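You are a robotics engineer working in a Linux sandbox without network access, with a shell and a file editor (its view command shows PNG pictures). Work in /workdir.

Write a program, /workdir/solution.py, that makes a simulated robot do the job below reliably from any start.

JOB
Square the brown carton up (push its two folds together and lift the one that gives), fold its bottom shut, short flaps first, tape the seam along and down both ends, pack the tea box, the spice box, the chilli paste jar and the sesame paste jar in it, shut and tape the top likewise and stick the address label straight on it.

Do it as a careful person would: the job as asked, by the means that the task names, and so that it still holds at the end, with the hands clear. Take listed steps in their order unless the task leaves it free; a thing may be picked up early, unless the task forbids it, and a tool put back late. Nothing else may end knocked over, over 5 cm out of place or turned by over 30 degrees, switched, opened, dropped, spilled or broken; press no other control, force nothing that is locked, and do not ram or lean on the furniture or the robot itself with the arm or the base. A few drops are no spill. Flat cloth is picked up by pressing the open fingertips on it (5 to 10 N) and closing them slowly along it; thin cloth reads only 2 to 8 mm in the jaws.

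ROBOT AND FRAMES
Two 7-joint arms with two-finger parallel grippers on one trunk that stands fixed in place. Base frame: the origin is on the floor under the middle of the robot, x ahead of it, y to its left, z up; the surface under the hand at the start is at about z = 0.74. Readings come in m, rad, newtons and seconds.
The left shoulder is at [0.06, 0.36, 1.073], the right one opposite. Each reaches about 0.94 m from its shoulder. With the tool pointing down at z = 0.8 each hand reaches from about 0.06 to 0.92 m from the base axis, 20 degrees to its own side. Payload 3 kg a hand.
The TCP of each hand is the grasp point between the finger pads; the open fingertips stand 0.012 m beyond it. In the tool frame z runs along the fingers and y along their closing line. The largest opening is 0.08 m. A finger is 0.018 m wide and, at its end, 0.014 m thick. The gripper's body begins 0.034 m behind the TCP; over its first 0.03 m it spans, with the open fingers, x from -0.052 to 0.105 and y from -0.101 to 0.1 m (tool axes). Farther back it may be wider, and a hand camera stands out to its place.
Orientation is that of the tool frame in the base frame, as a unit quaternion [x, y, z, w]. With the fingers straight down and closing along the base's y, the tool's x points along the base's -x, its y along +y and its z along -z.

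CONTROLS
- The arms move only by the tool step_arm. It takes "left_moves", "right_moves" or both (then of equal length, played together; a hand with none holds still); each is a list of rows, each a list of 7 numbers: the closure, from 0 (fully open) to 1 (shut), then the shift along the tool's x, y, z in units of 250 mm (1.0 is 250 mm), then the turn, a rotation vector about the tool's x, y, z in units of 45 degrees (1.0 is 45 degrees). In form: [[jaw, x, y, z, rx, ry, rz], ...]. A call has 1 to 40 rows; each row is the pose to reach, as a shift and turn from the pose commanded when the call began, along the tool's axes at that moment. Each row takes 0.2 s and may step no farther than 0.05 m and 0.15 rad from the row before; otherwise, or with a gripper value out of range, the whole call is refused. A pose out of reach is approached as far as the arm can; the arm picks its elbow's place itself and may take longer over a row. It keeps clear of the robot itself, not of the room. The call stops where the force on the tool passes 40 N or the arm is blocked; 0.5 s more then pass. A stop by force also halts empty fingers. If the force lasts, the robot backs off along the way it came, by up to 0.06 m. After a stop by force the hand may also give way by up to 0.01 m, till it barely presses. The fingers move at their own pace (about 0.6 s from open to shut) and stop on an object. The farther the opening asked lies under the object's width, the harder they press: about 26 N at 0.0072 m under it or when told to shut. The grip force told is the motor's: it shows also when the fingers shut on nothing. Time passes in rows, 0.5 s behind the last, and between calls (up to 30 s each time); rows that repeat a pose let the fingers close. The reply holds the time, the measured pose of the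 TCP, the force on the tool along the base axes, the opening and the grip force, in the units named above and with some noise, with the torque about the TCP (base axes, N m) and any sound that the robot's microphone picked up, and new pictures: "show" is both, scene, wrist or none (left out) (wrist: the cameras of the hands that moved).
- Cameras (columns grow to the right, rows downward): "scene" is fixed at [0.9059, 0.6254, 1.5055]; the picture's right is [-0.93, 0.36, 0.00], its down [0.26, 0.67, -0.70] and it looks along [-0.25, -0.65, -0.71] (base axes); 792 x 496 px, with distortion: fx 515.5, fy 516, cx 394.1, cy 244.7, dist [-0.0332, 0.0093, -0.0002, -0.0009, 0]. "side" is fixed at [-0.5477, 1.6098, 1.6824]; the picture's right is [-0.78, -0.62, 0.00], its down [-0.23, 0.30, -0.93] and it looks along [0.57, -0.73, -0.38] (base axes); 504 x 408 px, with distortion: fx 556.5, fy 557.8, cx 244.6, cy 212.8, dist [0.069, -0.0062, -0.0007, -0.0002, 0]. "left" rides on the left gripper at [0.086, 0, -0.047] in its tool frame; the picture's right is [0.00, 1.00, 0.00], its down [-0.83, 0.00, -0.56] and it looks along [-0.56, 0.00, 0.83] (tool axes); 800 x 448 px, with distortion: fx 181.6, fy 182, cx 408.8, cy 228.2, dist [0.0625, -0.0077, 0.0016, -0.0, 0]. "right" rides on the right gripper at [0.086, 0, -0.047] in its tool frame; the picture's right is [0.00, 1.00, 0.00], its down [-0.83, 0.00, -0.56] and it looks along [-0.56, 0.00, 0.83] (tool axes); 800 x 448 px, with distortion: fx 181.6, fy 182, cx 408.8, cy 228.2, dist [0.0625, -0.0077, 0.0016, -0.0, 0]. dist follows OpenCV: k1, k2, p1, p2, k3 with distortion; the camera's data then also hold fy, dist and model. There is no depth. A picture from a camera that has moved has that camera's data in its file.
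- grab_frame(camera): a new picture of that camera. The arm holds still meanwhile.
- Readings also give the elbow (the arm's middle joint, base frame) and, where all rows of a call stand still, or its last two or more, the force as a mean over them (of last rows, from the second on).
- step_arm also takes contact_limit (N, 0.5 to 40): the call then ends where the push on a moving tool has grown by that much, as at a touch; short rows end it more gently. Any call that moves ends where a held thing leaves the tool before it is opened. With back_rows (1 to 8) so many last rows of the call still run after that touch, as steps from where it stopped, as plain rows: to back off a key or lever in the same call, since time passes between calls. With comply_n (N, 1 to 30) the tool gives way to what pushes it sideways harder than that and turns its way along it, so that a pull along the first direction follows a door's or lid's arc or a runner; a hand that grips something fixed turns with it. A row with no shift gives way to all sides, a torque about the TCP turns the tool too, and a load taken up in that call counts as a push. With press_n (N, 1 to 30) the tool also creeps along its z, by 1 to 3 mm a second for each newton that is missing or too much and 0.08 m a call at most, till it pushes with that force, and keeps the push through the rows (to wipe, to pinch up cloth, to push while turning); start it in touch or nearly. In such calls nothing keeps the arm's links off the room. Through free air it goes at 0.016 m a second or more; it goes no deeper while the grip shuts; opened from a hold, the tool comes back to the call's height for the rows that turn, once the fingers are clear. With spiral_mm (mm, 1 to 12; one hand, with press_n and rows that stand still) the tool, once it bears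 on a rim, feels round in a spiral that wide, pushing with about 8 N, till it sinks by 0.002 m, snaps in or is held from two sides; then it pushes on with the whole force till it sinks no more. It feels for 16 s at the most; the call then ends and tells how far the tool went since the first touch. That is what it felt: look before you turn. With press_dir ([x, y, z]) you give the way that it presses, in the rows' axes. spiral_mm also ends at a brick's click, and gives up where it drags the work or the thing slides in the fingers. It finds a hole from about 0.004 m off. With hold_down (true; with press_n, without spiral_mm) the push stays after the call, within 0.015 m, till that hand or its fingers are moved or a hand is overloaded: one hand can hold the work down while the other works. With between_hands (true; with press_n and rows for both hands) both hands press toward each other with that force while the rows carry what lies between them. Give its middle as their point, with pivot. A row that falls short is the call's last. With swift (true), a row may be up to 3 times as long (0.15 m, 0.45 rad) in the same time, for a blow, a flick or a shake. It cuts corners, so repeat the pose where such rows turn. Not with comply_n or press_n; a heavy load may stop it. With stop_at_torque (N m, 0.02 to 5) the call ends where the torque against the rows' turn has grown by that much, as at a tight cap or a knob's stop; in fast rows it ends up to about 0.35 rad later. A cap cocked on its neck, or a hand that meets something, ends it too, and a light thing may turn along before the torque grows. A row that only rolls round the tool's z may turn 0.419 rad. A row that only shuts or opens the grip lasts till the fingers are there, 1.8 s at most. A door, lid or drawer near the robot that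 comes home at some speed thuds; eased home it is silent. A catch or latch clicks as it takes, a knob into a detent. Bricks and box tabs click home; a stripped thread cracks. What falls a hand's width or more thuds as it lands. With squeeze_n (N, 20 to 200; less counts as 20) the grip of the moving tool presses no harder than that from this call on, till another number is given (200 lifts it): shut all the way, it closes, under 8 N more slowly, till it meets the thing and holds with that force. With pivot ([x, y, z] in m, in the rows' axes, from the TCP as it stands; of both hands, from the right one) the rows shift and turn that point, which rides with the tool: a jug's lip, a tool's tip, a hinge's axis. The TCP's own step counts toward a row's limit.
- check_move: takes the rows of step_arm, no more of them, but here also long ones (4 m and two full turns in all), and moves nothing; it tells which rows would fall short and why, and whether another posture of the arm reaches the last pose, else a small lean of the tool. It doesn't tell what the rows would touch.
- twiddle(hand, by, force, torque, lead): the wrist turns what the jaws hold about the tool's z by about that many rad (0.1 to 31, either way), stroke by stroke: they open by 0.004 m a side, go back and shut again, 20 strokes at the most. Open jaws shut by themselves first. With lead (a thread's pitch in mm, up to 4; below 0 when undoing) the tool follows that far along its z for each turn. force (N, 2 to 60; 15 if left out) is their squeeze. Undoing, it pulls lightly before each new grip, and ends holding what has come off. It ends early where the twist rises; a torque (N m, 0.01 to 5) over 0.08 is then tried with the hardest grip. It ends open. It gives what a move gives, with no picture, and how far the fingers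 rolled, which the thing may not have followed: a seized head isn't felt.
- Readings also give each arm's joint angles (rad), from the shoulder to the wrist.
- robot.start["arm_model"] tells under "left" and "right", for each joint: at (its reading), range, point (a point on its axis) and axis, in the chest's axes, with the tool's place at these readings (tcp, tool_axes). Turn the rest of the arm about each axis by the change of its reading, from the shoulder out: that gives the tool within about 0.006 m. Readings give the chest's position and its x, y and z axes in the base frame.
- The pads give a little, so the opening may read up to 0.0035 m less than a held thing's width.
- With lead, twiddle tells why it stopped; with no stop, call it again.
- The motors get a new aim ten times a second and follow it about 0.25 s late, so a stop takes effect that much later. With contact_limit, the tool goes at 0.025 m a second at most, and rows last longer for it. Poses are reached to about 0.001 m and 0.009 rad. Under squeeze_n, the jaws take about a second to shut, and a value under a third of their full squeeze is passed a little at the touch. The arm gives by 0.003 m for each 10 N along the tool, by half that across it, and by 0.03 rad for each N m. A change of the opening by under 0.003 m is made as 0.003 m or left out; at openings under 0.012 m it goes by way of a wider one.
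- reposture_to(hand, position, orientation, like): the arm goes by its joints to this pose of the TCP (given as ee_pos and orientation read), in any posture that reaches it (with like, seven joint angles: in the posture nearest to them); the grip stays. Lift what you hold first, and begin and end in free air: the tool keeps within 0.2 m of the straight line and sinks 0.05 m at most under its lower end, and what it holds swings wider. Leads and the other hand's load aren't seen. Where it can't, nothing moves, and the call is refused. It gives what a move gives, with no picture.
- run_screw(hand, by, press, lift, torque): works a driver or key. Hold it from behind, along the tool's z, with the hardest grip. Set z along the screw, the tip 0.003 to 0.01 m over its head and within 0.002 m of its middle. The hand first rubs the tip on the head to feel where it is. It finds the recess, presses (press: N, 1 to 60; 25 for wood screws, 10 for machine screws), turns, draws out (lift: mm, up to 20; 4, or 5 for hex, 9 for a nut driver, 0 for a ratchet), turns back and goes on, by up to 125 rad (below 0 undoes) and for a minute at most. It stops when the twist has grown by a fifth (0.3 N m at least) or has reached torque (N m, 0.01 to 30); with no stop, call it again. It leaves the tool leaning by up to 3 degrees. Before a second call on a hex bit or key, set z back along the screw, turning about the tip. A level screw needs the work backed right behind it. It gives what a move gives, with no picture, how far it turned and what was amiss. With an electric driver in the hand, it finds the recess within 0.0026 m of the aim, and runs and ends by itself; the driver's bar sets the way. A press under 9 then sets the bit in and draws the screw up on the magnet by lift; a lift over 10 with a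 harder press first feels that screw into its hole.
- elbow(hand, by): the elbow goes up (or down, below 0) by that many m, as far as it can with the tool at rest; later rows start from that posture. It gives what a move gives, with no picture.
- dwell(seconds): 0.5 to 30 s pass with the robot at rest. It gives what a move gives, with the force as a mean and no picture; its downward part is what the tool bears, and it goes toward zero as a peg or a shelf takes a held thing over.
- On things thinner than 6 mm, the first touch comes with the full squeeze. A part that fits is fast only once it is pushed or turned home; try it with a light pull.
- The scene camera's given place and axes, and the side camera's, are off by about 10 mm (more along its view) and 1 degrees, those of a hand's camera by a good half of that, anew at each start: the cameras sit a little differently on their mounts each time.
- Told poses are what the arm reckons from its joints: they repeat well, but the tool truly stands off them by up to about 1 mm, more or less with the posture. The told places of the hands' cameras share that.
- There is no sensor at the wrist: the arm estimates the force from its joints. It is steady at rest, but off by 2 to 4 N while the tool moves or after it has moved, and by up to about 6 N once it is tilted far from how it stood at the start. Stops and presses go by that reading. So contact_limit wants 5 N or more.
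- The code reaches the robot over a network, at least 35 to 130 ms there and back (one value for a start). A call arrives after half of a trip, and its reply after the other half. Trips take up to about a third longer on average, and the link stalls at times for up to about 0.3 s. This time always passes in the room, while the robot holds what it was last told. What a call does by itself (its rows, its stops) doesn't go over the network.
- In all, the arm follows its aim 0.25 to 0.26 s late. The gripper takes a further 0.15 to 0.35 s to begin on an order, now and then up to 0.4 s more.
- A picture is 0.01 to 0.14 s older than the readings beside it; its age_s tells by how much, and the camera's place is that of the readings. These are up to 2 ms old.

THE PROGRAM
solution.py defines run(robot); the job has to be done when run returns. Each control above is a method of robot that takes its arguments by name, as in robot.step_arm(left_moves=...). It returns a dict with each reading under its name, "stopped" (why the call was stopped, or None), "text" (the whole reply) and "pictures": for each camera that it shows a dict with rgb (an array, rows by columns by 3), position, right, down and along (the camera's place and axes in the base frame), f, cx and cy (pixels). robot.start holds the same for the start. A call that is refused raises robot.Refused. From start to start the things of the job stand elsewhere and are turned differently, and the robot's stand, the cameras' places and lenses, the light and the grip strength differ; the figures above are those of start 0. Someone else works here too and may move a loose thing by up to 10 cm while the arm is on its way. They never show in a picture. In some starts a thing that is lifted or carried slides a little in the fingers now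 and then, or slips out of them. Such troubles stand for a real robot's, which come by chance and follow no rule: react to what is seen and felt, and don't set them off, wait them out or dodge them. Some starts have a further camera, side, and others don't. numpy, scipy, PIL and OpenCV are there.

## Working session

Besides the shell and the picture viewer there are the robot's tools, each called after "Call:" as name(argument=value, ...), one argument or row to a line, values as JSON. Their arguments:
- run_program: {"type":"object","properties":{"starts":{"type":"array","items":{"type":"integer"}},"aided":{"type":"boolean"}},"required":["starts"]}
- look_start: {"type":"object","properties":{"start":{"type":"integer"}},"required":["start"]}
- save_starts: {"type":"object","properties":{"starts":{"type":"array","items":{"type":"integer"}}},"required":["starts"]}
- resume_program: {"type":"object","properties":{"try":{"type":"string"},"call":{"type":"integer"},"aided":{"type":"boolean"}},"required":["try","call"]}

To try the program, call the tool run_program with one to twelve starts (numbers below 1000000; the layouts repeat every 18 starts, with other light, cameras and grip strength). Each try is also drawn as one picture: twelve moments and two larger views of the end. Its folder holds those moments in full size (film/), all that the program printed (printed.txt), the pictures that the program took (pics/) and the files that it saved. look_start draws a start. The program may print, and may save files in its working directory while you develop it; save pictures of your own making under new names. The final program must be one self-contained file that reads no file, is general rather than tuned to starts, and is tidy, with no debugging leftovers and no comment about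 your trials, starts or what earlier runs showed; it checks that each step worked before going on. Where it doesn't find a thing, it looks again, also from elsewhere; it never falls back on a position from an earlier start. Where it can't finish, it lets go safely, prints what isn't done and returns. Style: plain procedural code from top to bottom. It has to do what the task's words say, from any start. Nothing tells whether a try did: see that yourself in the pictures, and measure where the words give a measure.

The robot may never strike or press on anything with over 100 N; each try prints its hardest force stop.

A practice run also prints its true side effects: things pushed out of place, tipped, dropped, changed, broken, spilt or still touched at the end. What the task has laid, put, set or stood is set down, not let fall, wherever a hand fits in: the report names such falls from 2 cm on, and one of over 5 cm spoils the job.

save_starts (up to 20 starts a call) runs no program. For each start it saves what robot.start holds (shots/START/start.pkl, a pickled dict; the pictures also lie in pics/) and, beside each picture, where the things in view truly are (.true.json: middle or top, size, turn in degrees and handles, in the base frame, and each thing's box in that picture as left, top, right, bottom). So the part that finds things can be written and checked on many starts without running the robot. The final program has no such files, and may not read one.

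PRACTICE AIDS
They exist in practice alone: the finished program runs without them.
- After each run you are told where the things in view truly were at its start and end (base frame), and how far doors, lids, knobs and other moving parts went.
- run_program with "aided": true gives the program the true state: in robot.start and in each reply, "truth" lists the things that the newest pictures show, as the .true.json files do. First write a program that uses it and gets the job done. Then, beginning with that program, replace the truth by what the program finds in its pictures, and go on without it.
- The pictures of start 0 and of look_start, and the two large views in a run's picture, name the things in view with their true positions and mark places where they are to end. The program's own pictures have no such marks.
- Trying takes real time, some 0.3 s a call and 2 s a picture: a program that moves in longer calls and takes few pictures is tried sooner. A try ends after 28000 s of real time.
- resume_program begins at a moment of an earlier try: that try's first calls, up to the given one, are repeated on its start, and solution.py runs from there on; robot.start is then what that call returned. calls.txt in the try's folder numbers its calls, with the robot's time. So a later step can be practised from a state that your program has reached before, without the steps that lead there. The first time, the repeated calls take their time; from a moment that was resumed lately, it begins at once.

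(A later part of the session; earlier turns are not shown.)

```bash
cd /workdir && wc -l src/*.py && cat src/a_base.py && cat b.py
```

```text
  211 src/a_base.py
  148 src/b_cam.py
  150 src/c_see.py
  238 src/d_things.py
  378 src/e_steps.py
  238 src/f_flaps.py
  504 src/g_tape.py
 1867 total
"""Sets up the flat carton, tapes its bottom, packs it, tapes its top and sticks the label on it.

Lengths are in metres, angles in degrees, places in the base frame.
"""
import cv2
import numpy as np
from scipy.optimize import least_squares
from scipy.spatial.transform import Rotation

TABLE = 0.74
HANDS = ('left', 'right')
SIDE = {'left': 1, 'right': -1}
X, Y, Z = np.eye(3)

state = {}


# ---------------------------------------------------------------- geometry

def vec(*values):
    return np.array(values, float)


def unit(v):
    return v / np.linalg.norm(v, axis=-1, keepdims=True)


def sin(angle):
    return np.sin(np.radians(angle))


def cos(angle):
    return np.cos(np.radians(angle))


def wrap(angle, period=360):
    return (angle + period / 2) % period - period / 2


def rot(axis, angle):
    return Rotation.from_rotvec(axis * np.radians(angle)).as_matrix()


def down(yaw=0):
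    """Tool axes with the fingers pointing down; at yaw 0 the hand camera is on the robot's side."""
    return rot(Z, yaw) @ np.diag([-1.0, 1.0, -1.0])


def bearing(hand, point):
    """Direction of a point as seen from that arm's shoulder."""
    return np.degrees(np.arctan2(point[1] - 0.36 * SIDE[hand], point[0] - 0.06))


# ---------------------------------------------------------------- moving

def measured(hand):
    reply = state['reply']
    return vec(*reply[hand + '_ee_pos']), Rotation.from_quat(reply[hand + '_orientation']).as_matrix()


def force(hand):
    return vec(*state['reply'][hand + '_wrist_force'])


def opening(hand):
    return state['reply'][hand + '_width']


def aim(hand):
    """The (position, axes, jaw) that the hand was last told to take."""
    return state['aim'][hand]


def accept_pose(hand, share=1.0):
    """Shifts the aim toward the measured pose, as the robot itself does at a stop."""
    (position, axes, jaw), (true_position, true_axes) = aim(hand), measured(hand)
    turn = Rotation.from_matrix(axes.T @ true_axes).as_rotvec()
    state['aim'][hand] = position + share * (true_position - position), axes @ Rotation.from_rotvec(share * turn).as_matrix(), jaw


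def accept_poses():
    for hand in HANDS:
        accept_pose(hand)


def interpolate(paths, speed, turn):
    """Cuts the hands' waypoints into rows of equal number; None in a waypoint keeps that value."""
    now = {hand: aim(hand) for hand in paths}
    rows = {hand: [] for hand in paths}
    for index in range(max(map(len, paths.values()))):
        goals, turns, count = {}, {}, 1
        for hand, path in paths.items():
            given = (*path[min(index, len(path) - 1)], None, None)
            goals[hand] = tuple(old if new is None else new for old, new in zip(now[hand], given))
            turns[hand] = Rotation.from_matrix(now[hand][1].T @ goals[hand][1]).as_rotvec()
            pace = min(speed, 0.12 if goals[hand][0][2] < TABLE + 0.07 else 0.245)
            count = max(count, np.linalg.norm(goals[hand][0] - now[hand][0]) / (0.2 * pace),
                        np.linalg.norm(turns[hand]) / min(0.145, 0.2 * turn))
        for share in np.linspace(0, 1, int(np.ceil(count - 1e-6)) + 1)[1:]:
            for hand, (position, axes, _) in now.items():
                rows[hand].append((position + share * (goals[hand][0] - position),
                                   axes @ Rotation.from_rotvec(share * turns[hand]).as_matrix(), goals[hand][2]))
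        now = goals
    return rows


def try_move(left=None, right=None, speed=0.22, turn=0.72, hold=0, show=None, **options):
    """Moves the hands through waypoints (position, axes, jaw). Returns why they stopped short, or None."""
    paths = {hand: [path] if isinstance(path, tuple) else path
             for hand, path in zip(HANDS, (left, right)) if path is not None}
    rows = {hand: poses + poses[-1:] * hold for hand, poses in interpolate(paths, speed, turn).items()}
    while any(rows.values()):
        steps = {}
        for hand, poses in rows.items():
            origin, base, _ = aim(hand)
            steps[hand] = np.array([[jaw, *(base.T @ (position - origin) / 0.25),
                                     *(Rotation.from_matrix(base.T @ axes).as_rotvec(degrees=True) / 45)]
                                    for position, axes, jaw in poses[:40]])
        count = min(np.cumprod(np.linalg.norm(step[:, 4:], axis=1) < 2.9).sum() for step in steps.values())
        arguments = {hand + '_moves': step[:count].tolist() for hand, step in steps.items()}
        for hand, poses in rows.items():
            state['aim'][hand], rows[hand] = poses[count - 1], poses[count:]
        if show and not any(rows.values()):
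            arguments['show'] = show
        reply = state['reply'] = state['robot'].step_arm(**arguments, **options)
        stopped = reply['stopped'] or ('a pose was out of reach' if 'out of reach' in reply['text'] else None)
        if stopped:
            accept_poses()
            return stopped
    return None


def move(**arguments):
    stopped = try_move(**arguments)
    if stopped:
        raise RuntimeError(stopped)


def move_both(path, **arguments):
    """Moves each hand through the waypoints that path(hand) gives."""
    move(**{hand: path(hand) for hand in HANDS}, **arguments)


def shifted(pose, by, jaw=None):
    return pose[0] + by, pose[1], pose[2] if jaw is None else jaw


def at_height(pose, height):
    return shifted(pose, Z * (height - pose[0][2]))


def heading(axes):
    return np.degrees(np.arctan2(-axes[1, 0], -axes[0, 0]))


def twist(hand, position, axes):
    """How far a downward hand's last joint is from the middle of its range, which ends at 164 degrees."""
    return wrap(heading(axes) - bearing(hand, position) + 45 * SIDE[hand])


def stretch(hand, position, axes):
    """Distance from the shoulder to the wrist, which cannot pass 0.72."""
    arm = position - 0.207 * axes[:, 2] - vec(0.06, 0.36 * SIDE[hand], 1.073)
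    return np.linalg.norm(arm - 0.088 * unit(arm - (arm @ axes[:, 2]) * axes[:, 2]))


def within_reach(hand, pose):
    """The pose, drawn in toward the shoulder as far as the arm needs."""
    for _ in range(30):
        if stretch(hand, *pose[:2]) > 0.7:
            pose = shifted(pose, rot(Z, bearing(hand, pose[0])) @ X * -0.01)
    return pose


def route(hand, goal):
    """Waypoints to a goal that turn a downward hand the way its last joint allows."""
    position, axes, _ = aim(hand)
    turn = twist(hand, *goal[:2]) + bearing(hand, goal[0]) - twist(hand, position, axes) - bearing(hand, position)
    return [((position + goal[0]) / 2, down(heading(axes) + turn / 2), goal[2]), goal] if abs(turn) > 150 else [goal]


def reposture(hand, pose):
    """Takes a downward pose in free air by way of the joints, with the elbow over the arm and the wrist unwound."""
    position, axes, _ = pose
    like = [np.radians(-SIDE[hand] * bearing(hand, position)), 0.2, 0, 1.9, 0, 1.0,
            np.radians(SIDE[hand] * twist(hand, position, axes) - 45)]
    try:
        state['reply'] = state['robot'].reposture_to(hand=hand, position=position.tolist(), like=list(map(float, like)),
                                                     orientation=Rotation.from_matrix(axes).as_quat().tolist())
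    except state['robot'].Refused:
        return
    state['aim'][hand] = position, axes, aim(hand)[2]
    if state['reply']['stopped']:
        accept_poses()


def relax(hand):
    """Brings the elbow back where it has wandered sideways."""
    if abs(state['reply'][hand + '_joint angles'][2]) > 0.55:
        reposture(hand, aim(hand))


def raise_elbow(hand):
    """Swings the elbow to its top while the hand stays where it is."""
    state['reply'] = state['robot'].elbow(hand=hand, by=0.2)


def begin(robot):
    state.clear()
    state.update(robot=robot, reply=robot.start, mount={hand: np.zeros(6) for hand in HANDS}, packed=set(), wall=-0.52)
    state['aim'] = {hand: (*measured(hand), 0.0) for hand in HANDS}
"""b.py FIRST LAST [run dir] [scene=1,2] [x=extra.py]: builds the development solution"""
import sys, glob, pickle, base64, py_compile
a = [x for x in sys.argv[1:] if '=' not in x]; o = dict(x.split('=') for x in sys.argv[1:] if '=' in x)
saved = ''
if len(a) > 2:
    m = pickle.load(open(f'/workdir/runs/{a[2]}/marks.pkl', 'rb'))[int(o.get('mark', a[0]))]; saved = base64.b64encode(m).decode(); print('resume at call', pickle.loads(m)['calls'])
s = ''.join(open(f).read() for f in sorted(glob.glob('/workdir/src/*.py')))
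if 'x' in o: s += '\n' + open(o['x']).read()
s += f"\nFIRST, LAST, SAVED, SCENE = {a[0]}, {a[1]}, '{saved}', [{o.get('scene', '')}]\n" + open('/workdir/dev/devtail.py').read()
open('/workdir/solution.py', 'w').write(s); py_compile.compile('/workdir/solution.py', doraise=True)
```

```bash
cd /workdir && cat src/g_tape.py
```

```text
# ---------------------------------------------------------------- fetching the tape gun

GUN_OUTLINE = np.vstack([GUN[0], GUN[1][::5], block((0.1, -0.064, 0.004), (0.153, -0.03, 0.054)), [(-0.09, -0.017, 0.03)]])


def room(points):
    """How far the points stay from the carton, the label's feeder, the leaflet's board and a wall on the right."""
    gaps = [off_board(points), points[:, 1] - state['wall']]
    for pose, middle, size in ((state['places']['label'], X * 0.018, (0.07, 0.06, 0.075)),
                               (state['carton']['pose'], X * 0, (0.112, 0.08, state['carton']['middle'] + 0.11))):
        gaps.append((abs((points - placed(middle, pose)) @ rot(Z, pose[2])) - size).max(1))
    return np.min(gaps)


def slides_free(points, by):
    return min(room(points + by * share) for share in np.linspace(0.1, 1, 10)) > min(room(points), 0.005) - 0.005


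def reachable(pose):
    """Whether the right hand can take this pose and has room there."""
    return stretch('right', *pose[:2]) < 0.712 and abs(twist('right', *pose[:2])) < 145 and room(hand_points(pose)) > -0.006


def gun_grasp(pose):
    """The hand leans back so that the handle's end rests under the camera and the gun cannot swivel."""
    return placed((-0.042, -0.017, 0.029), pose), down(pose[2]) @ rot(Y, -15), 1


def holds_gun():
    return aim('right')[2] == 1 and 0.017 < opening('right') < 0.04


def lies_handy(pose):
    """Whether the gun can be taken for taping as it lies, and carried low to its spot beside the carton."""
    if pose[3] < 0 or abs(wrap(pose[2])) > 40 or not reachable(gun_grasp(pose)):
        return False
    points, way = np.vstack([on_gun(GUN_OUTLINE, pose), hand_points(gun_grasp(pose))]) + Z * 0.03, state['spots']['gun'] - pose
    return slides_free(points, X * way[0]) and slides_free(points + X * way[0], Y * way[1])


def end_grasp(pose):
    """A grasp at the handle's end from which the gun can be carried hanging, or None."""
    point = on_gun((-0.129, -0.017, 0.024), pose)
    grasps = [(point, down(pose[2] + turn) @ rot(Y, tilt), 0.4) for tilt in (0, 15, -15) for turn in (0, 180)]
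    way = (state['spots']['gun'][:3] + vec(0.03, -0.06, 0) - point) * [1, 1, 0]
    return next(filter(reachable, grasps), None) if slides_free(on_gun(GUN_OUTLINE[GUN_OUTLINE[:, 0] < 0.05], pose), way) else None


def look_at_gun():
    """Finds the gun from above, till it is seen at rest."""
    for _ in range(5):
        around = state['places']['tape gun']
        near, far = (placed((-0.075, -0.017, 0.17), around), down(around[2]), 0), (vec(around[0] - 0.07, around[1], TABLE + 0.29), down(), 0)
        pose = find_gun(look(right=near if lies_handy(around) else far), around, 0.2)
        if pose is None:
            move(right=at_height(aim('right'), TABLE + 0.29))
            seek('right', 'tape gun', lambda views, place: find_gun(views, place, 0.45))
            continue
        state['places']['tape gun'] = pose
        if np.linalg.norm((pose - around)[:2]) < 0.03 and pose[3] == around[3]:
            state['wall'] = min(state['wall'], on_gun(GUN_OUTLINE, pose)[:, 1].min())
            return pose
        move(right=at_height(aim('right'), TABLE + 0.29))
    raise RuntimeError('the tape gun is not to be seen')


def drag_gun(pose):
    """Slides a gun that lies awkwardly under the fingertips, the shortest way to where it can be taken."""
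    top, outline = on_gun((0.03, -0.01, 0.052), pose), on_gun(GUN_OUTLINE, pose)
    presses = [fingertips_on(top, Z, rot(X, lean) @ down(yaw)) for lean in (0, -8, 8) for yaw in (0, -45, 45, -90, 90)]
    for by in sorted(level_grid(*[np.linspace(-0.36, 0.36, 25)] * 2, 0).reshape(-1, 3), key=np.linalg.norm):
        ends = [pose + vec(*by, 0) * share for share in (0.7, 1)]
        if (top + by)[0] > state['edge'] + 0.05 and slides_free(outline, by) and all(lies_handy(end) or end_grasp(end) for end in ends):
            for press in presses:
                if all(reachable(shifted(press, by * share)) for share in np.linspace(0, 1, 6)):
                    descend(press, 0.02)
                    move(right=[shifted(press, -Z * 0.002)] * 2 + [shifted(press, by - Z * 0.002)] * 2, speed=0.04)
                    state['places']['tape gun'] = ends[1]
                    return rise()
    raise RuntimeError('the tape gun lies out of reach')


def descend(pose, gap=0):
    """Brings the right hand from above to gap over a pose, slowly where a wall may be near."""
    aside = Y * max(0, state['wall'] + 0.13 - pose[0][1])
    move(right=route('right', within_reach('right', at_height(shifted(pose, aside), aim('right')[0][2]))) + [shifted(pose, aside + Z * 0.1)])
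    raise_elbow('right')
    move(right=[shifted(pose, Z * 0.06), shifted(pose, Z * gap)], speed=0.05)


def rise(height=0.29):
    """Opens the right hand and takes it up and off the wall."""
    start = aim('right')
    aside = Y * max(0, state['wall'] + 0.13 - start[0][1])
    move(right=[(None, None, 0.4)] * 4 * holds_gun() + [shifted(start, Z * 0.02)[:2], shifted(start, Z * 0.07, 0.4)], speed=0.08)
    move(right=within_reach('right', at_height(shifted(start, aside, 0.4), TABLE + height)))


def lay_gun_right(pose):
    """Lifts the gun by the end of its handle, so that it swivels and hangs, and lays it right side up beside the carton."""
    grasp, spot = end_grasp(pose), state['spots']['gun']
    hanging = within_reach('right', (grasp[0] + Z * 0.3, down(heading(grasp[1])), 1))

    def laying(x, y, z, tilt):
        return on_gun((x - 0.129, y - 0.017, z), spot), rot(Y, -tilt) @ down(heading(grasp[1]) - pose[2] + 90 * (pose[3] - 1)), 1

    descend(grasp)
    move(right=shifted(grasp, 0, 1), hold=5, squeeze_n=20)
    if (carry_gun([shifted(grasp, Z * 0.1, 1), hanging], speed=0.08)
            and carry_gun(laying(0.16, -0.04, 0.32, 0)[:1], speed=0.15)
            and carry_gun(route('right', laying(0.16, -0.04, 0.32, 0)) + [laying(0.16, 0, 0.31, 35)])
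            and carry_gun([laying(0.09, 0, 0.28, 30), laying(0.02, 0, 0.24, 0), laying(0, 0, 0.038, -5)], speed=0.06)):
        state['places']['tape gun'] = spot
    rise()
    relax('right')


def carry_gun(path, **options):
    """Moves the right hand with the gun. Tells whether that is still in the fingers; if not, it is looked for there."""
    stopped = holds_gun() and try_move(right=path, **options)
    if not holds_gun():
        state['places']['tape gun'] = vec(*aim('right')[0][:2], 0, -1)
    elif stopped:
        raise RuntimeError(stopped)
    return holds_gun()


def gun_over(pose, height, nod=0):
    """The right hand's pose that holds the gun on its side over a place on the table, its handle raised by nod."""
    offset, turn = state['held']
    axes = rot(Z, pose[2]) @ rot(Y, nod) @ turn.T
    return placed(Z * (height + 0.153 * sin(nod)), pose) - axes @ offset, axes, 1


def low_way(pose):
    """Waypoints close over the table from the gun's place to its spot beside the carton, round the label's feeder.

    Near the robot the hand stands upright, or else the forearm would swing out sideways.
    """
    spot = state['spots']['gun']
    return [gun_over(pose, 0.035), gun_over((spot[0], *pose[1:]), 0.03, 15), gun_over(spot, 0.03, 15)]


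def pick_gun():
    """Takes the gun by its handle and holds it beside the carton. Its place and axes in the hand are state['held']."""
    position, axes, _ = gun_grasp((0, 0, 0))
    state['held'] = axes.T @ (Z * TABLE - position), axes.T
    for _ in range(10):
        pose = look_at_gun()
        state.setdefault('gun home', pose if lies_handy(pose) else state['gun start'])
        if lies_handy(pose):
            descend(shifted(gun_grasp(pose), 0, 0.4))
            try_move(right=gun_grasp(pose), hold=4, squeeze_n=200)
            if abs(opening('right') - 0.022) < 0.005 and carry_gun(low_way(pose)):
                return
            rise()
        elif end_grasp(pose):
            lay_gun_right(pose)
        else:
            drag_gun(pose)
    raise RuntimeError('the tape gun could not be taken')


def return_gun():
    """Lays the gun back where it was taken, and takes it up anew if it ends elsewhere."""
    home = state['gun home']
    for _ in range(4):
        carry_gun(low_way(home)[2])
        raise_elbow('right')
        if carry_gun(low_way(home)[1]) and carry_gun([gun_over(home, 0.035), gun_over(home, 0.012)], speed=0.07):
            try_move(right=gun_over(home, 0.001), speed=0.02, contact_limit=12)
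            state['places']['tape gun'] = home
        rise(0.17 if holds_gun() else 0.29)
        miss = look_at_gun() - home
        if np.linalg.norm(miss[:2]) < 0.025 and abs(wrap(miss[2])) < 12 and not miss[3]:
            move(right=at_height(aim('right'), TABLE + 0.29))
            del state['gun home']
            return
        pick_gun()
    raise RuntimeError('the tape gun could not be laid back')


# ---------------------------------------------------------------- taping

# The roller's middle on the gun, and its distance from the carton's middle on an end wall and from the top on the seam.
ROLLER, ON_WALL, ON_SEAM = vec(0.1415, -0.051, 0.029), 0.1205, 0.0115
# How far the tape goes down the end walls: nearly to the other seam's tape.
TAPE_END = -0.049


def roller_at(x, z, pitch, wedge=0):
    """The right hand's pose that brings the roller to that point over the seam, the gun pointing down by pitch.

    The hand is turned on by wedge about its fingers.
    """
    offset, turn = state['held']
    axes = rot(Z, state['carton']['pose'][2]) @ rot(Y, pitch) @ rot(X, 90) @ turn.T
    return on_carton(x, 0, z) - axes @ (offset + turn @ ROLLER), axes @ rot(Z, wedge), 1


def beside_carton(x, pitch):
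    return shifted(roller_at(x, TAPE_END, pitch), -Y * 0.15)


def raising_way():
    """Waypoints that turn the gun from level over its spot to upright beside the carton.

    It nods before it rolls, which keeps the elbow off a wall on the right.
    """
    spot = state['spots']['gun']
    return [gun_over(spot, 0.06, 40), beside_carton(spot[0] + 0.08 - state['carton']['pose'][0], 60)]


def inspect_gun():
    """Brings the gun behind the carton and sees with the left camera how it sits in the right hand."""
    move(right=raising_way() + [beside_carton(0.145, 90), roller_at(0.14, TAPE_END, 92)])
    views = look(left=(on_carton(0.08, 0.2, 0.15), leaning('left', 0, 40), 0))
    views += look(left=(on_carton(-0.04, 0.12, 0.15), rot(Z, -25) @ rot(Y, -40) @ down(), 0))
    position, axes = measured('right')
    offset, turn = state['held']

    def held(values):
        return vec(values[0], 0, values[1]) + rot(Y, values[2]) @ offset, rot(Y, values[2]) @ turn

    def shape(values):
        return [position + (held(values)[0] + part @ held(values)[1].T) @ axes.T for part in GUN]

    values, share = fit(views, shape, 'reddish yellowish', np.zeros(3), (0.005, 0.005, 5), (14, 8, 4, 3))
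    print('gun in hand', np.round(values * [1000, 1000, 1], 1), round(share, 2))
    state['held'] = held(values)
    if share < 0.4:
        raise RuntimeError('the tape gun does not sit right in the hand')


def press_wall(end, z, pitch):
    """Presses the roller on an end wall with about 6 N, and returns the x and the wedge that keep it so.

    The fingers give way to it, and hold the more the farther the handle has wedged them apart.
    """
    move(right=roller_at(end * (ON_WALL + 0.003), z, pitch), speed=0.03, hold=1)
    give = max(0.0009, 0.3 / state['reply']['right_finger_force'] - 0.0083)
    wedged, wedge, free = opening('right') + give - 0.0004, 1 + give / 0.00037, force('right')[0]
    for x in end * np.arange(ON_WALL, ON_WALL - 0.022, -0.0035):
        move(right=roller_at(x, z, pitch, end * wedge), speed=0.02, turn=0.15, hold=1)
        if opening('right') > wedged or end * (force('right')[0] - free) > 7:
            return x, end * wedge
    raise RuntimeError('the roller does not bear on the carton')


def press_seam(x, pitch):
    """Feels for the carton's top with the roller, which tells how far the gun has slid along its handle."""
    if not try_move(right=roller_at(x, 0.003, pitch), speed=0.008, contact_limit=6) or not holds_gun():
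        raise RuntimeError('the roller does not meet the seam')
    slid = aim('right')[0][2] - roller_at(x, ON_SEAM, pitch)[0][2]
    print('slid', round(1000 * slid, 1))
    offset, turn = state['held']
    state['held'] = offset + turn @ X * slid, turn


def roll_tape():
    """Rolls the tape up the far end, along the seam and down the near end.

    The left hand holds the carton down meanwhile, first ahead of the gun and then beside it.
    """
    yaw, pressed = state['carton']['pose'][2], ON_SEAM - 0.003
    ahead = fingertips_on(on_carton(-0.07, 0, -0.006), Z, rot(Z, yaw) @ rot(Y, -3) @ down(), 0.35)

    def beside(x, lean, rise=0):
        return fingertips_on(on_carton(x, 0.055, rise - 0.007), Z, leaning('left', yaw, lean), 0)

    move(left=shifted(ahead, Z * 0.08))
    move(left=shifted(ahead, Z * 0.012), right=roller_at(0.13, TAPE_END, 95), speed=0.06)
    move(left=ahead, speed=0.02)
    x, wedge = press_wall(1, TAPE_END, 95)
    move(right=[roller_at(x, -0.007, 95, wedge + 2), roller_at(ON_WALL + 0.001, -0.007, 95),
                roller_at(ON_WALL, 0.014, 95), roller_at(0.102, 0.023, 95)], speed=0.03, turn=0.3)
    press_seam(0.102, 95)
    move(left=ahead, speed=0.02)
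    move(right=[roller_at(x, pressed, 95) for x in (0.102, 0.102, 0.035)], speed=0.03)
    move(left=[shifted(ahead, Z * 0.07), shifted(ahead, vec(0, 0.16, 0.07)), shifted(beside(0, 50, 0.07), Y * 0.05), beside(0, 50, 0.03)])
    move(left=beside(0, 50), speed=0.03)
    move(right=roller_at(-0.1025, pressed, 70), speed=0.04)
    move(left=beside(0.04, 50), speed=0.05)
    move(right=[roller_at(-0.1025 - 0.02 * cos(angle), 0.018 * sin(angle) - 0.0057, 31 + angle * 0.43) for angle in range(80, -1, -10)], speed=0.1)
    move(left=[beside(0.04, lean) for lean in (42, 34, 26, 18, 10)])
    for _ in range(2):
        x, wedge = press_wall(-1, -0.016, 28)
        move(right=roller_at(x, TAPE_END, 28, wedge - 1), speed=0.03)
        if 'rip' in state['reply']['text']:
            break
    for pitches in (range(36, 52, 5), (55,), (59,), (64,), (70,)):
        move(right=[roller_at(x, TAPE_END, pitch, wedge - 1) for pitch in pitches], speed=0.08, hold=1)
        if 'snap' in state['reply']['text']:
            break
    move(right=[roller_at(-ON_WALL - 0.004, TAPE_END, 52), roller_at(-0.14, TAPE_END, 50)], speed=0.12)
    move(left=[beside(0.04, 10, 0.03), shifted(beside(0, 12, 0.12), Y * 0.16)])
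    carry_gun([beside_carton(-0.14, 50)] + raising_way()[::-1])


def tape_is_whole():
    """Looks at both ends and tells whether the tape, which is more orange than the card, shows all the way."""
    yaw = state['carton']['pose'][2]
    contrasts = []
    for hand, end, axes in (('left', 1, rot(Y, -15) @ down(-180)), ('right', -1, down())):
        move_both(lambda each: (on_carton(-0.02, 0.24 * SIDE[each], 0.13), leaning(each, 0, 12), 0))
        view, = look(**{hand: (on_carton(0.14 * end, 0, 0.09), rot(Z, yaw) @ axes, 0)})
        line = [(0.108, z) for z in np.linspace(-0.038, -0.014, 5)] + [(x, 0) for x in np.linspace(0.096, 0, 10)]
        points = np.array([[on_carton(end * x, y, z) for y in (-0.009, 0.009, -0.05, 0.05)] for x, z in line])
        rgb = sample(view, cv2.GaussianBlur(view['rgb'], (0, 0), 1), points) + 3
        warmth = np.log(rgb[..., 0] / rgb[..., 2])
        contrasts += list(warmth[:, :2].min(1) - warmth[:, 2:].mean(1))
    print('tape', ' '.join('%d' % (10 * max(0, c)) for c in contrasts))
    return min(contrasts) > 0.18


def tape_seam():
    push_carton('taping')
    pick_gun()
    inspect_gun()
    roll_tape()
    return_gun()
    check_flaps(HANDS, 88, 20)
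    if not tape_is_whole():
        raise RuntimeError('the tape has gaps')
    look_at_carton()


# ---------------------------------------------------------------- the label

# From the label's middle to the right hand's grasp point, and from the seam to the label's middle on the carton.
LABEL_GRIP, LABEL_ASIDE = vec(-0.059, 0.018, 0), 0.032


def holding_label(along, point, yaw, slope, jaw=1):
    """The right hand's pose that brings a spot on the unbent label's middle line to that point.

    The hand reaches in a little from the left, as the gun may lie before the feeder.
    """
    frame = rot(Z, yaw) @ rot(Y, slope)
    return point + frame @ (LABEL_GRIP - X * along), frame @ rot(Z, -25) @ rot(Y, -90) @ down(90), jaw


def pick_label():
    """Pinches the label's overhanging end and peels it off the feeder."""
    for _ in range(3):
        around = state['places']['label']
        pose = find_label(look(right=(placed((-0.06, 0, 0.17), around), down(around[2]) @ rot(Y, -25), 0)), around, 0.03)
        if pose is not None:
            break
        seek('right', 'label', lambda views, place: find_label(views, place, 0.2))
    else:
        raise RuntimeError('the label is not to be seen on its feeder')
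    state['places']['label'] = pose

    def pinch(inset, rise, jaw):
        return holding_label(-0.046, placed((inset - 0.057, 0, 0.075 + rise), pose), pose[2], 40, jaw)

    move(right=pinch(-0.014, 0.1, 0.6))
    move(right=[pinch(-0.014, -0.002, 0.6), pinch(0.013, -0.002, 0.6)], speed=0.05)
    move(right=[pinch(0.013, 0.007, 0.85)] * 5 + [pinch(0.015, 0.015, 1)], hold=5, squeeze_n=200)
    move(right=pinch(0.021, 0.08, 1), speed=0.05)
    move(right=pinch(0, 0.2, 1))


def bent_label(pose):
    """The strips of the label that lies with its far end on the carton and curves up to the fingers."""
    slopes = np.clip(np.degrees((np.arange(0.5, 6) * 0.019 - 0.035) / 0.064), 0, 56)
    line = np.cumsum([vec(0.057, 0, 0.1054)] + [vec(-cos(slope), 0, sin(slope)) * 0.019 for slope in slopes], 0)
    return [placed([point + Y * y for point in pair for y in (-0.038, 0.038)], pose) for pair in zip(line, line[1:])]


def lay_label():
    """Lays the label's free end on the carton, and lifts and lays it anew till the left camera sees it lie straight."""
    yaw = state['carton']['pose'][2]
    goal, shift = vec(*on_carton(0, LABEL_ASIDE, 0)[:2], yaw), np.zeros(3)

    def hold(chord, rise=0):
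        pose, slope = goal + shift, 62 - chord / 4
        length = 0.116 * (1 - np.radians(slope - chord) ** 2 / 4)
        return holding_label(LABEL_GRIP[0], placed((0.057 - length * cos(chord), 0, 0.1054 + rise + length * sin(chord)), pose), pose[2], slope)

    move(left=(on_carton(0.1, 0.2, 0.17), down(yaw - 160), 0), right=hold(55, 0.04))
    for attempt in range(3):
        move(right=[hold(55, 0.012)] + [hold(chord) for chord in range(55, 24, -5)], speed=0.04)
        views = look(left=(on_carton(0.09, LABEL_ASIDE, 0.09), down(yaw - 180) @ rot(Y, -10), 0))
        seen, share = best_of([fit(views, bent_label, 'grey', goal + vec(0, 0.001, 1) * turn, (0.01, 0.01, 10), (12, 8, 4, 3))
                               for turn in (0, -12, 12)])
        miss = seen - goal
        print('label lies', np.round(miss * [1000, 1000, 1], 1), round(share, 2))
        if share < 0.35:
            raise RuntimeError('the label is not in the fingers')
        if attempt == 2 or abs(miss[1]) < 0.005 and abs(miss[2]) < 2.5:
            return
        move(right=[hold(chord) for chord in range(30, 56, 5)] + [hold(55, 0.02)], speed=0.04)
        shift -= miss * [0, 1, 1]


def press_label():
    """Holds the label's far end down, lets go of the near end and dabs all of it on, as rubbing would drag the carton."""
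    yaw = state['carton']['pose'][2]

    def touch(x, y, z, lean=0):
        return fingertips_on(on_carton(x, LABEL_ASIDE + y, z), Z, rot(Z, yaw) @ rot(Y, lean) @ down(-180))

    move(left=[touch(0.06, 0, 0.07, 20)] * 4 + [touch(0.038, 0, 0.025, 20)], speed=0.1)
    move(left=touch(0.038, 0, -0.002, 20), speed=0.03, hold=2)
    move(right=shifted(aim('right'), 0, 0.85), hold=3)
    move(right=shifted(aim('right'), rot(Z, yaw) @ vec(-0.04, 0, 0.01)), speed=0.02)
    move(right=shifted(aim('right'), vec(-0.03, -0.25, 0.12)))
    dabs = [(x, y) for x in np.linspace(0.047, -0.047, 6) for y in (-0.022, 0.022)]
    move(left=[touch(0.038, 0, 0.012, 20)] + [touch(x, y, z) for x, y in dabs for z in (0.008, 0.002, -0.002, -0.002, 0.008)], speed=0.1)
    lift_hands()


def stick_label():
    pick_label()
    lay_label()
    press_label()
    yaw = look_at_carton()['pose'][2]
    goal = vec(*on_carton(0, LABEL_ASIDE, 0)[:2], yaw)
    views = look(left=(on_carton(0, 0, 0.1), down(yaw - 90), 0), right=shifted(aim('right'), -Y * 0.1))
    seen, share = fit(views, lambda pose: [placed(LABEL + Z * 0.1054, pose)], 'grey', goal, (0.01, 0.01, 10), (16, 8, 4, 3))
    print('label stuck', np.round((seen - goal) * [1000, 1000, 1], 1), round(share, 2))
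    if share < 0.7 or abs(seen[2] - yaw) > 5:
        raise RuntimeError('the label does not lie flat and straight')


# ---------------------------------------------------------------- the job

def clear_hands():
    """Puts down what the hands hold, opens them and takes them up and aside."""
    if aim('left')[2] == 1 and opening('left') > 0.03:
        try_move(left=at_height(aim('left'), TABLE + 0.05), contact_limit=7)
    try_move(left=[(None, None, min(aim('left')[2], jaw_for(opening('left') + 0.009)))] * 3 + [at_height(aim('left'), 1.06)[:2]], speed=0.12)
    if holds_gun():
        if aim('right')[1][2, 2] > -0.8:
            move(left=shifted(aim('left'), Y * 0.1), right=shifted(aim('right'), Z * 0.12), speed=0.08)
            carry_gun([shifted(roller_at(0, 0.1, 60), -Y * 0.15)] + raising_way()[::-1], speed=0.15)
        return_gun()
    elif 'gun home' in state and aim('right')[2] == 1:
        carry_gun(aim('right'))
    try_move(right=[(None, None, min(aim('right')[2], 0.8))] * 3 + [at_height(aim('right'), 1.06)[:2]], speed=0.12)
    for hand in HANDS:
        reposture(hand, (vec(0.55, 0.36 * SIDE[hand], 1.1), leaning(hand, 0, 12), 0))


def recover():
    """Frees the hands after a trouble and sees how the carton is now."""
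    clear_hands()
    if 'carton' in state:
        look_at_carton(HANDS)
    elif 'tube' in state:
        look_at_tube()


STEPS = [
    ('find the things', survey),
    ('stand the goods aside', clear_goods),
    ('bring the carton to the working place', lambda: None),
    ('square the carton up', square_up),
    ('stand the carton bottom up', stand_up),
    ("fold the bottom's short flaps", fold_short_flaps),
    ('turn the carton lengthwise', lambda: turn_carton('taping')),
    ("fold the bottom's long flaps", fold_long_flaps),
    ('tape the bottom', tape_seam),
    ('turn the carton over', turn_over),
    ('turn the carton crosswise', lambda: turn_carton('crosswise')),
    ("spread the top's short flaps", spread_flaps),
    ('turn the carton lengthwise', lambda: turn_carton('taping')),
    ("spread the top's long flaps", spread_flaps),
    ('pack the goods', pack_goods),
    ("fold the top's short flaps", lambda: gather_flaps(('far', 'near'), 106)),
    ("raise the top's long flaps", lambda: gather_flaps(HANDS, 2)),
    ("fold the top's long flaps", fold_long_flaps),
    ('tape the top', tape_seam),
    ('stick the label on', stick_label),
]


def attempt(step, robot):
    """Runs a step and returns what went wrong, or None."""
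    try:
        step()
    except (RuntimeError, robot.Refused) as trouble:
        return str(trouble) or 'a move was refused'
    return None


def run(robot):
    begin(robot)
    for index, (name, step) in enumerate(STEPS):
        trouble = attempt(step, robot)
        for _ in range(2):
            if trouble:
                print(f'Trying again to {name}: {trouble}.')
                trouble = attempt(recover, robot) or attempt(step, robot)
        if trouble:
            print(f'Could not {name}: {trouble}. Not done:', '; '.join(name for name, _ in STEPS[index:]) + '.')
            break
    else:
        print('The carton is packed, taped and labelled.')
    attempt(clear_hands, robot)
```

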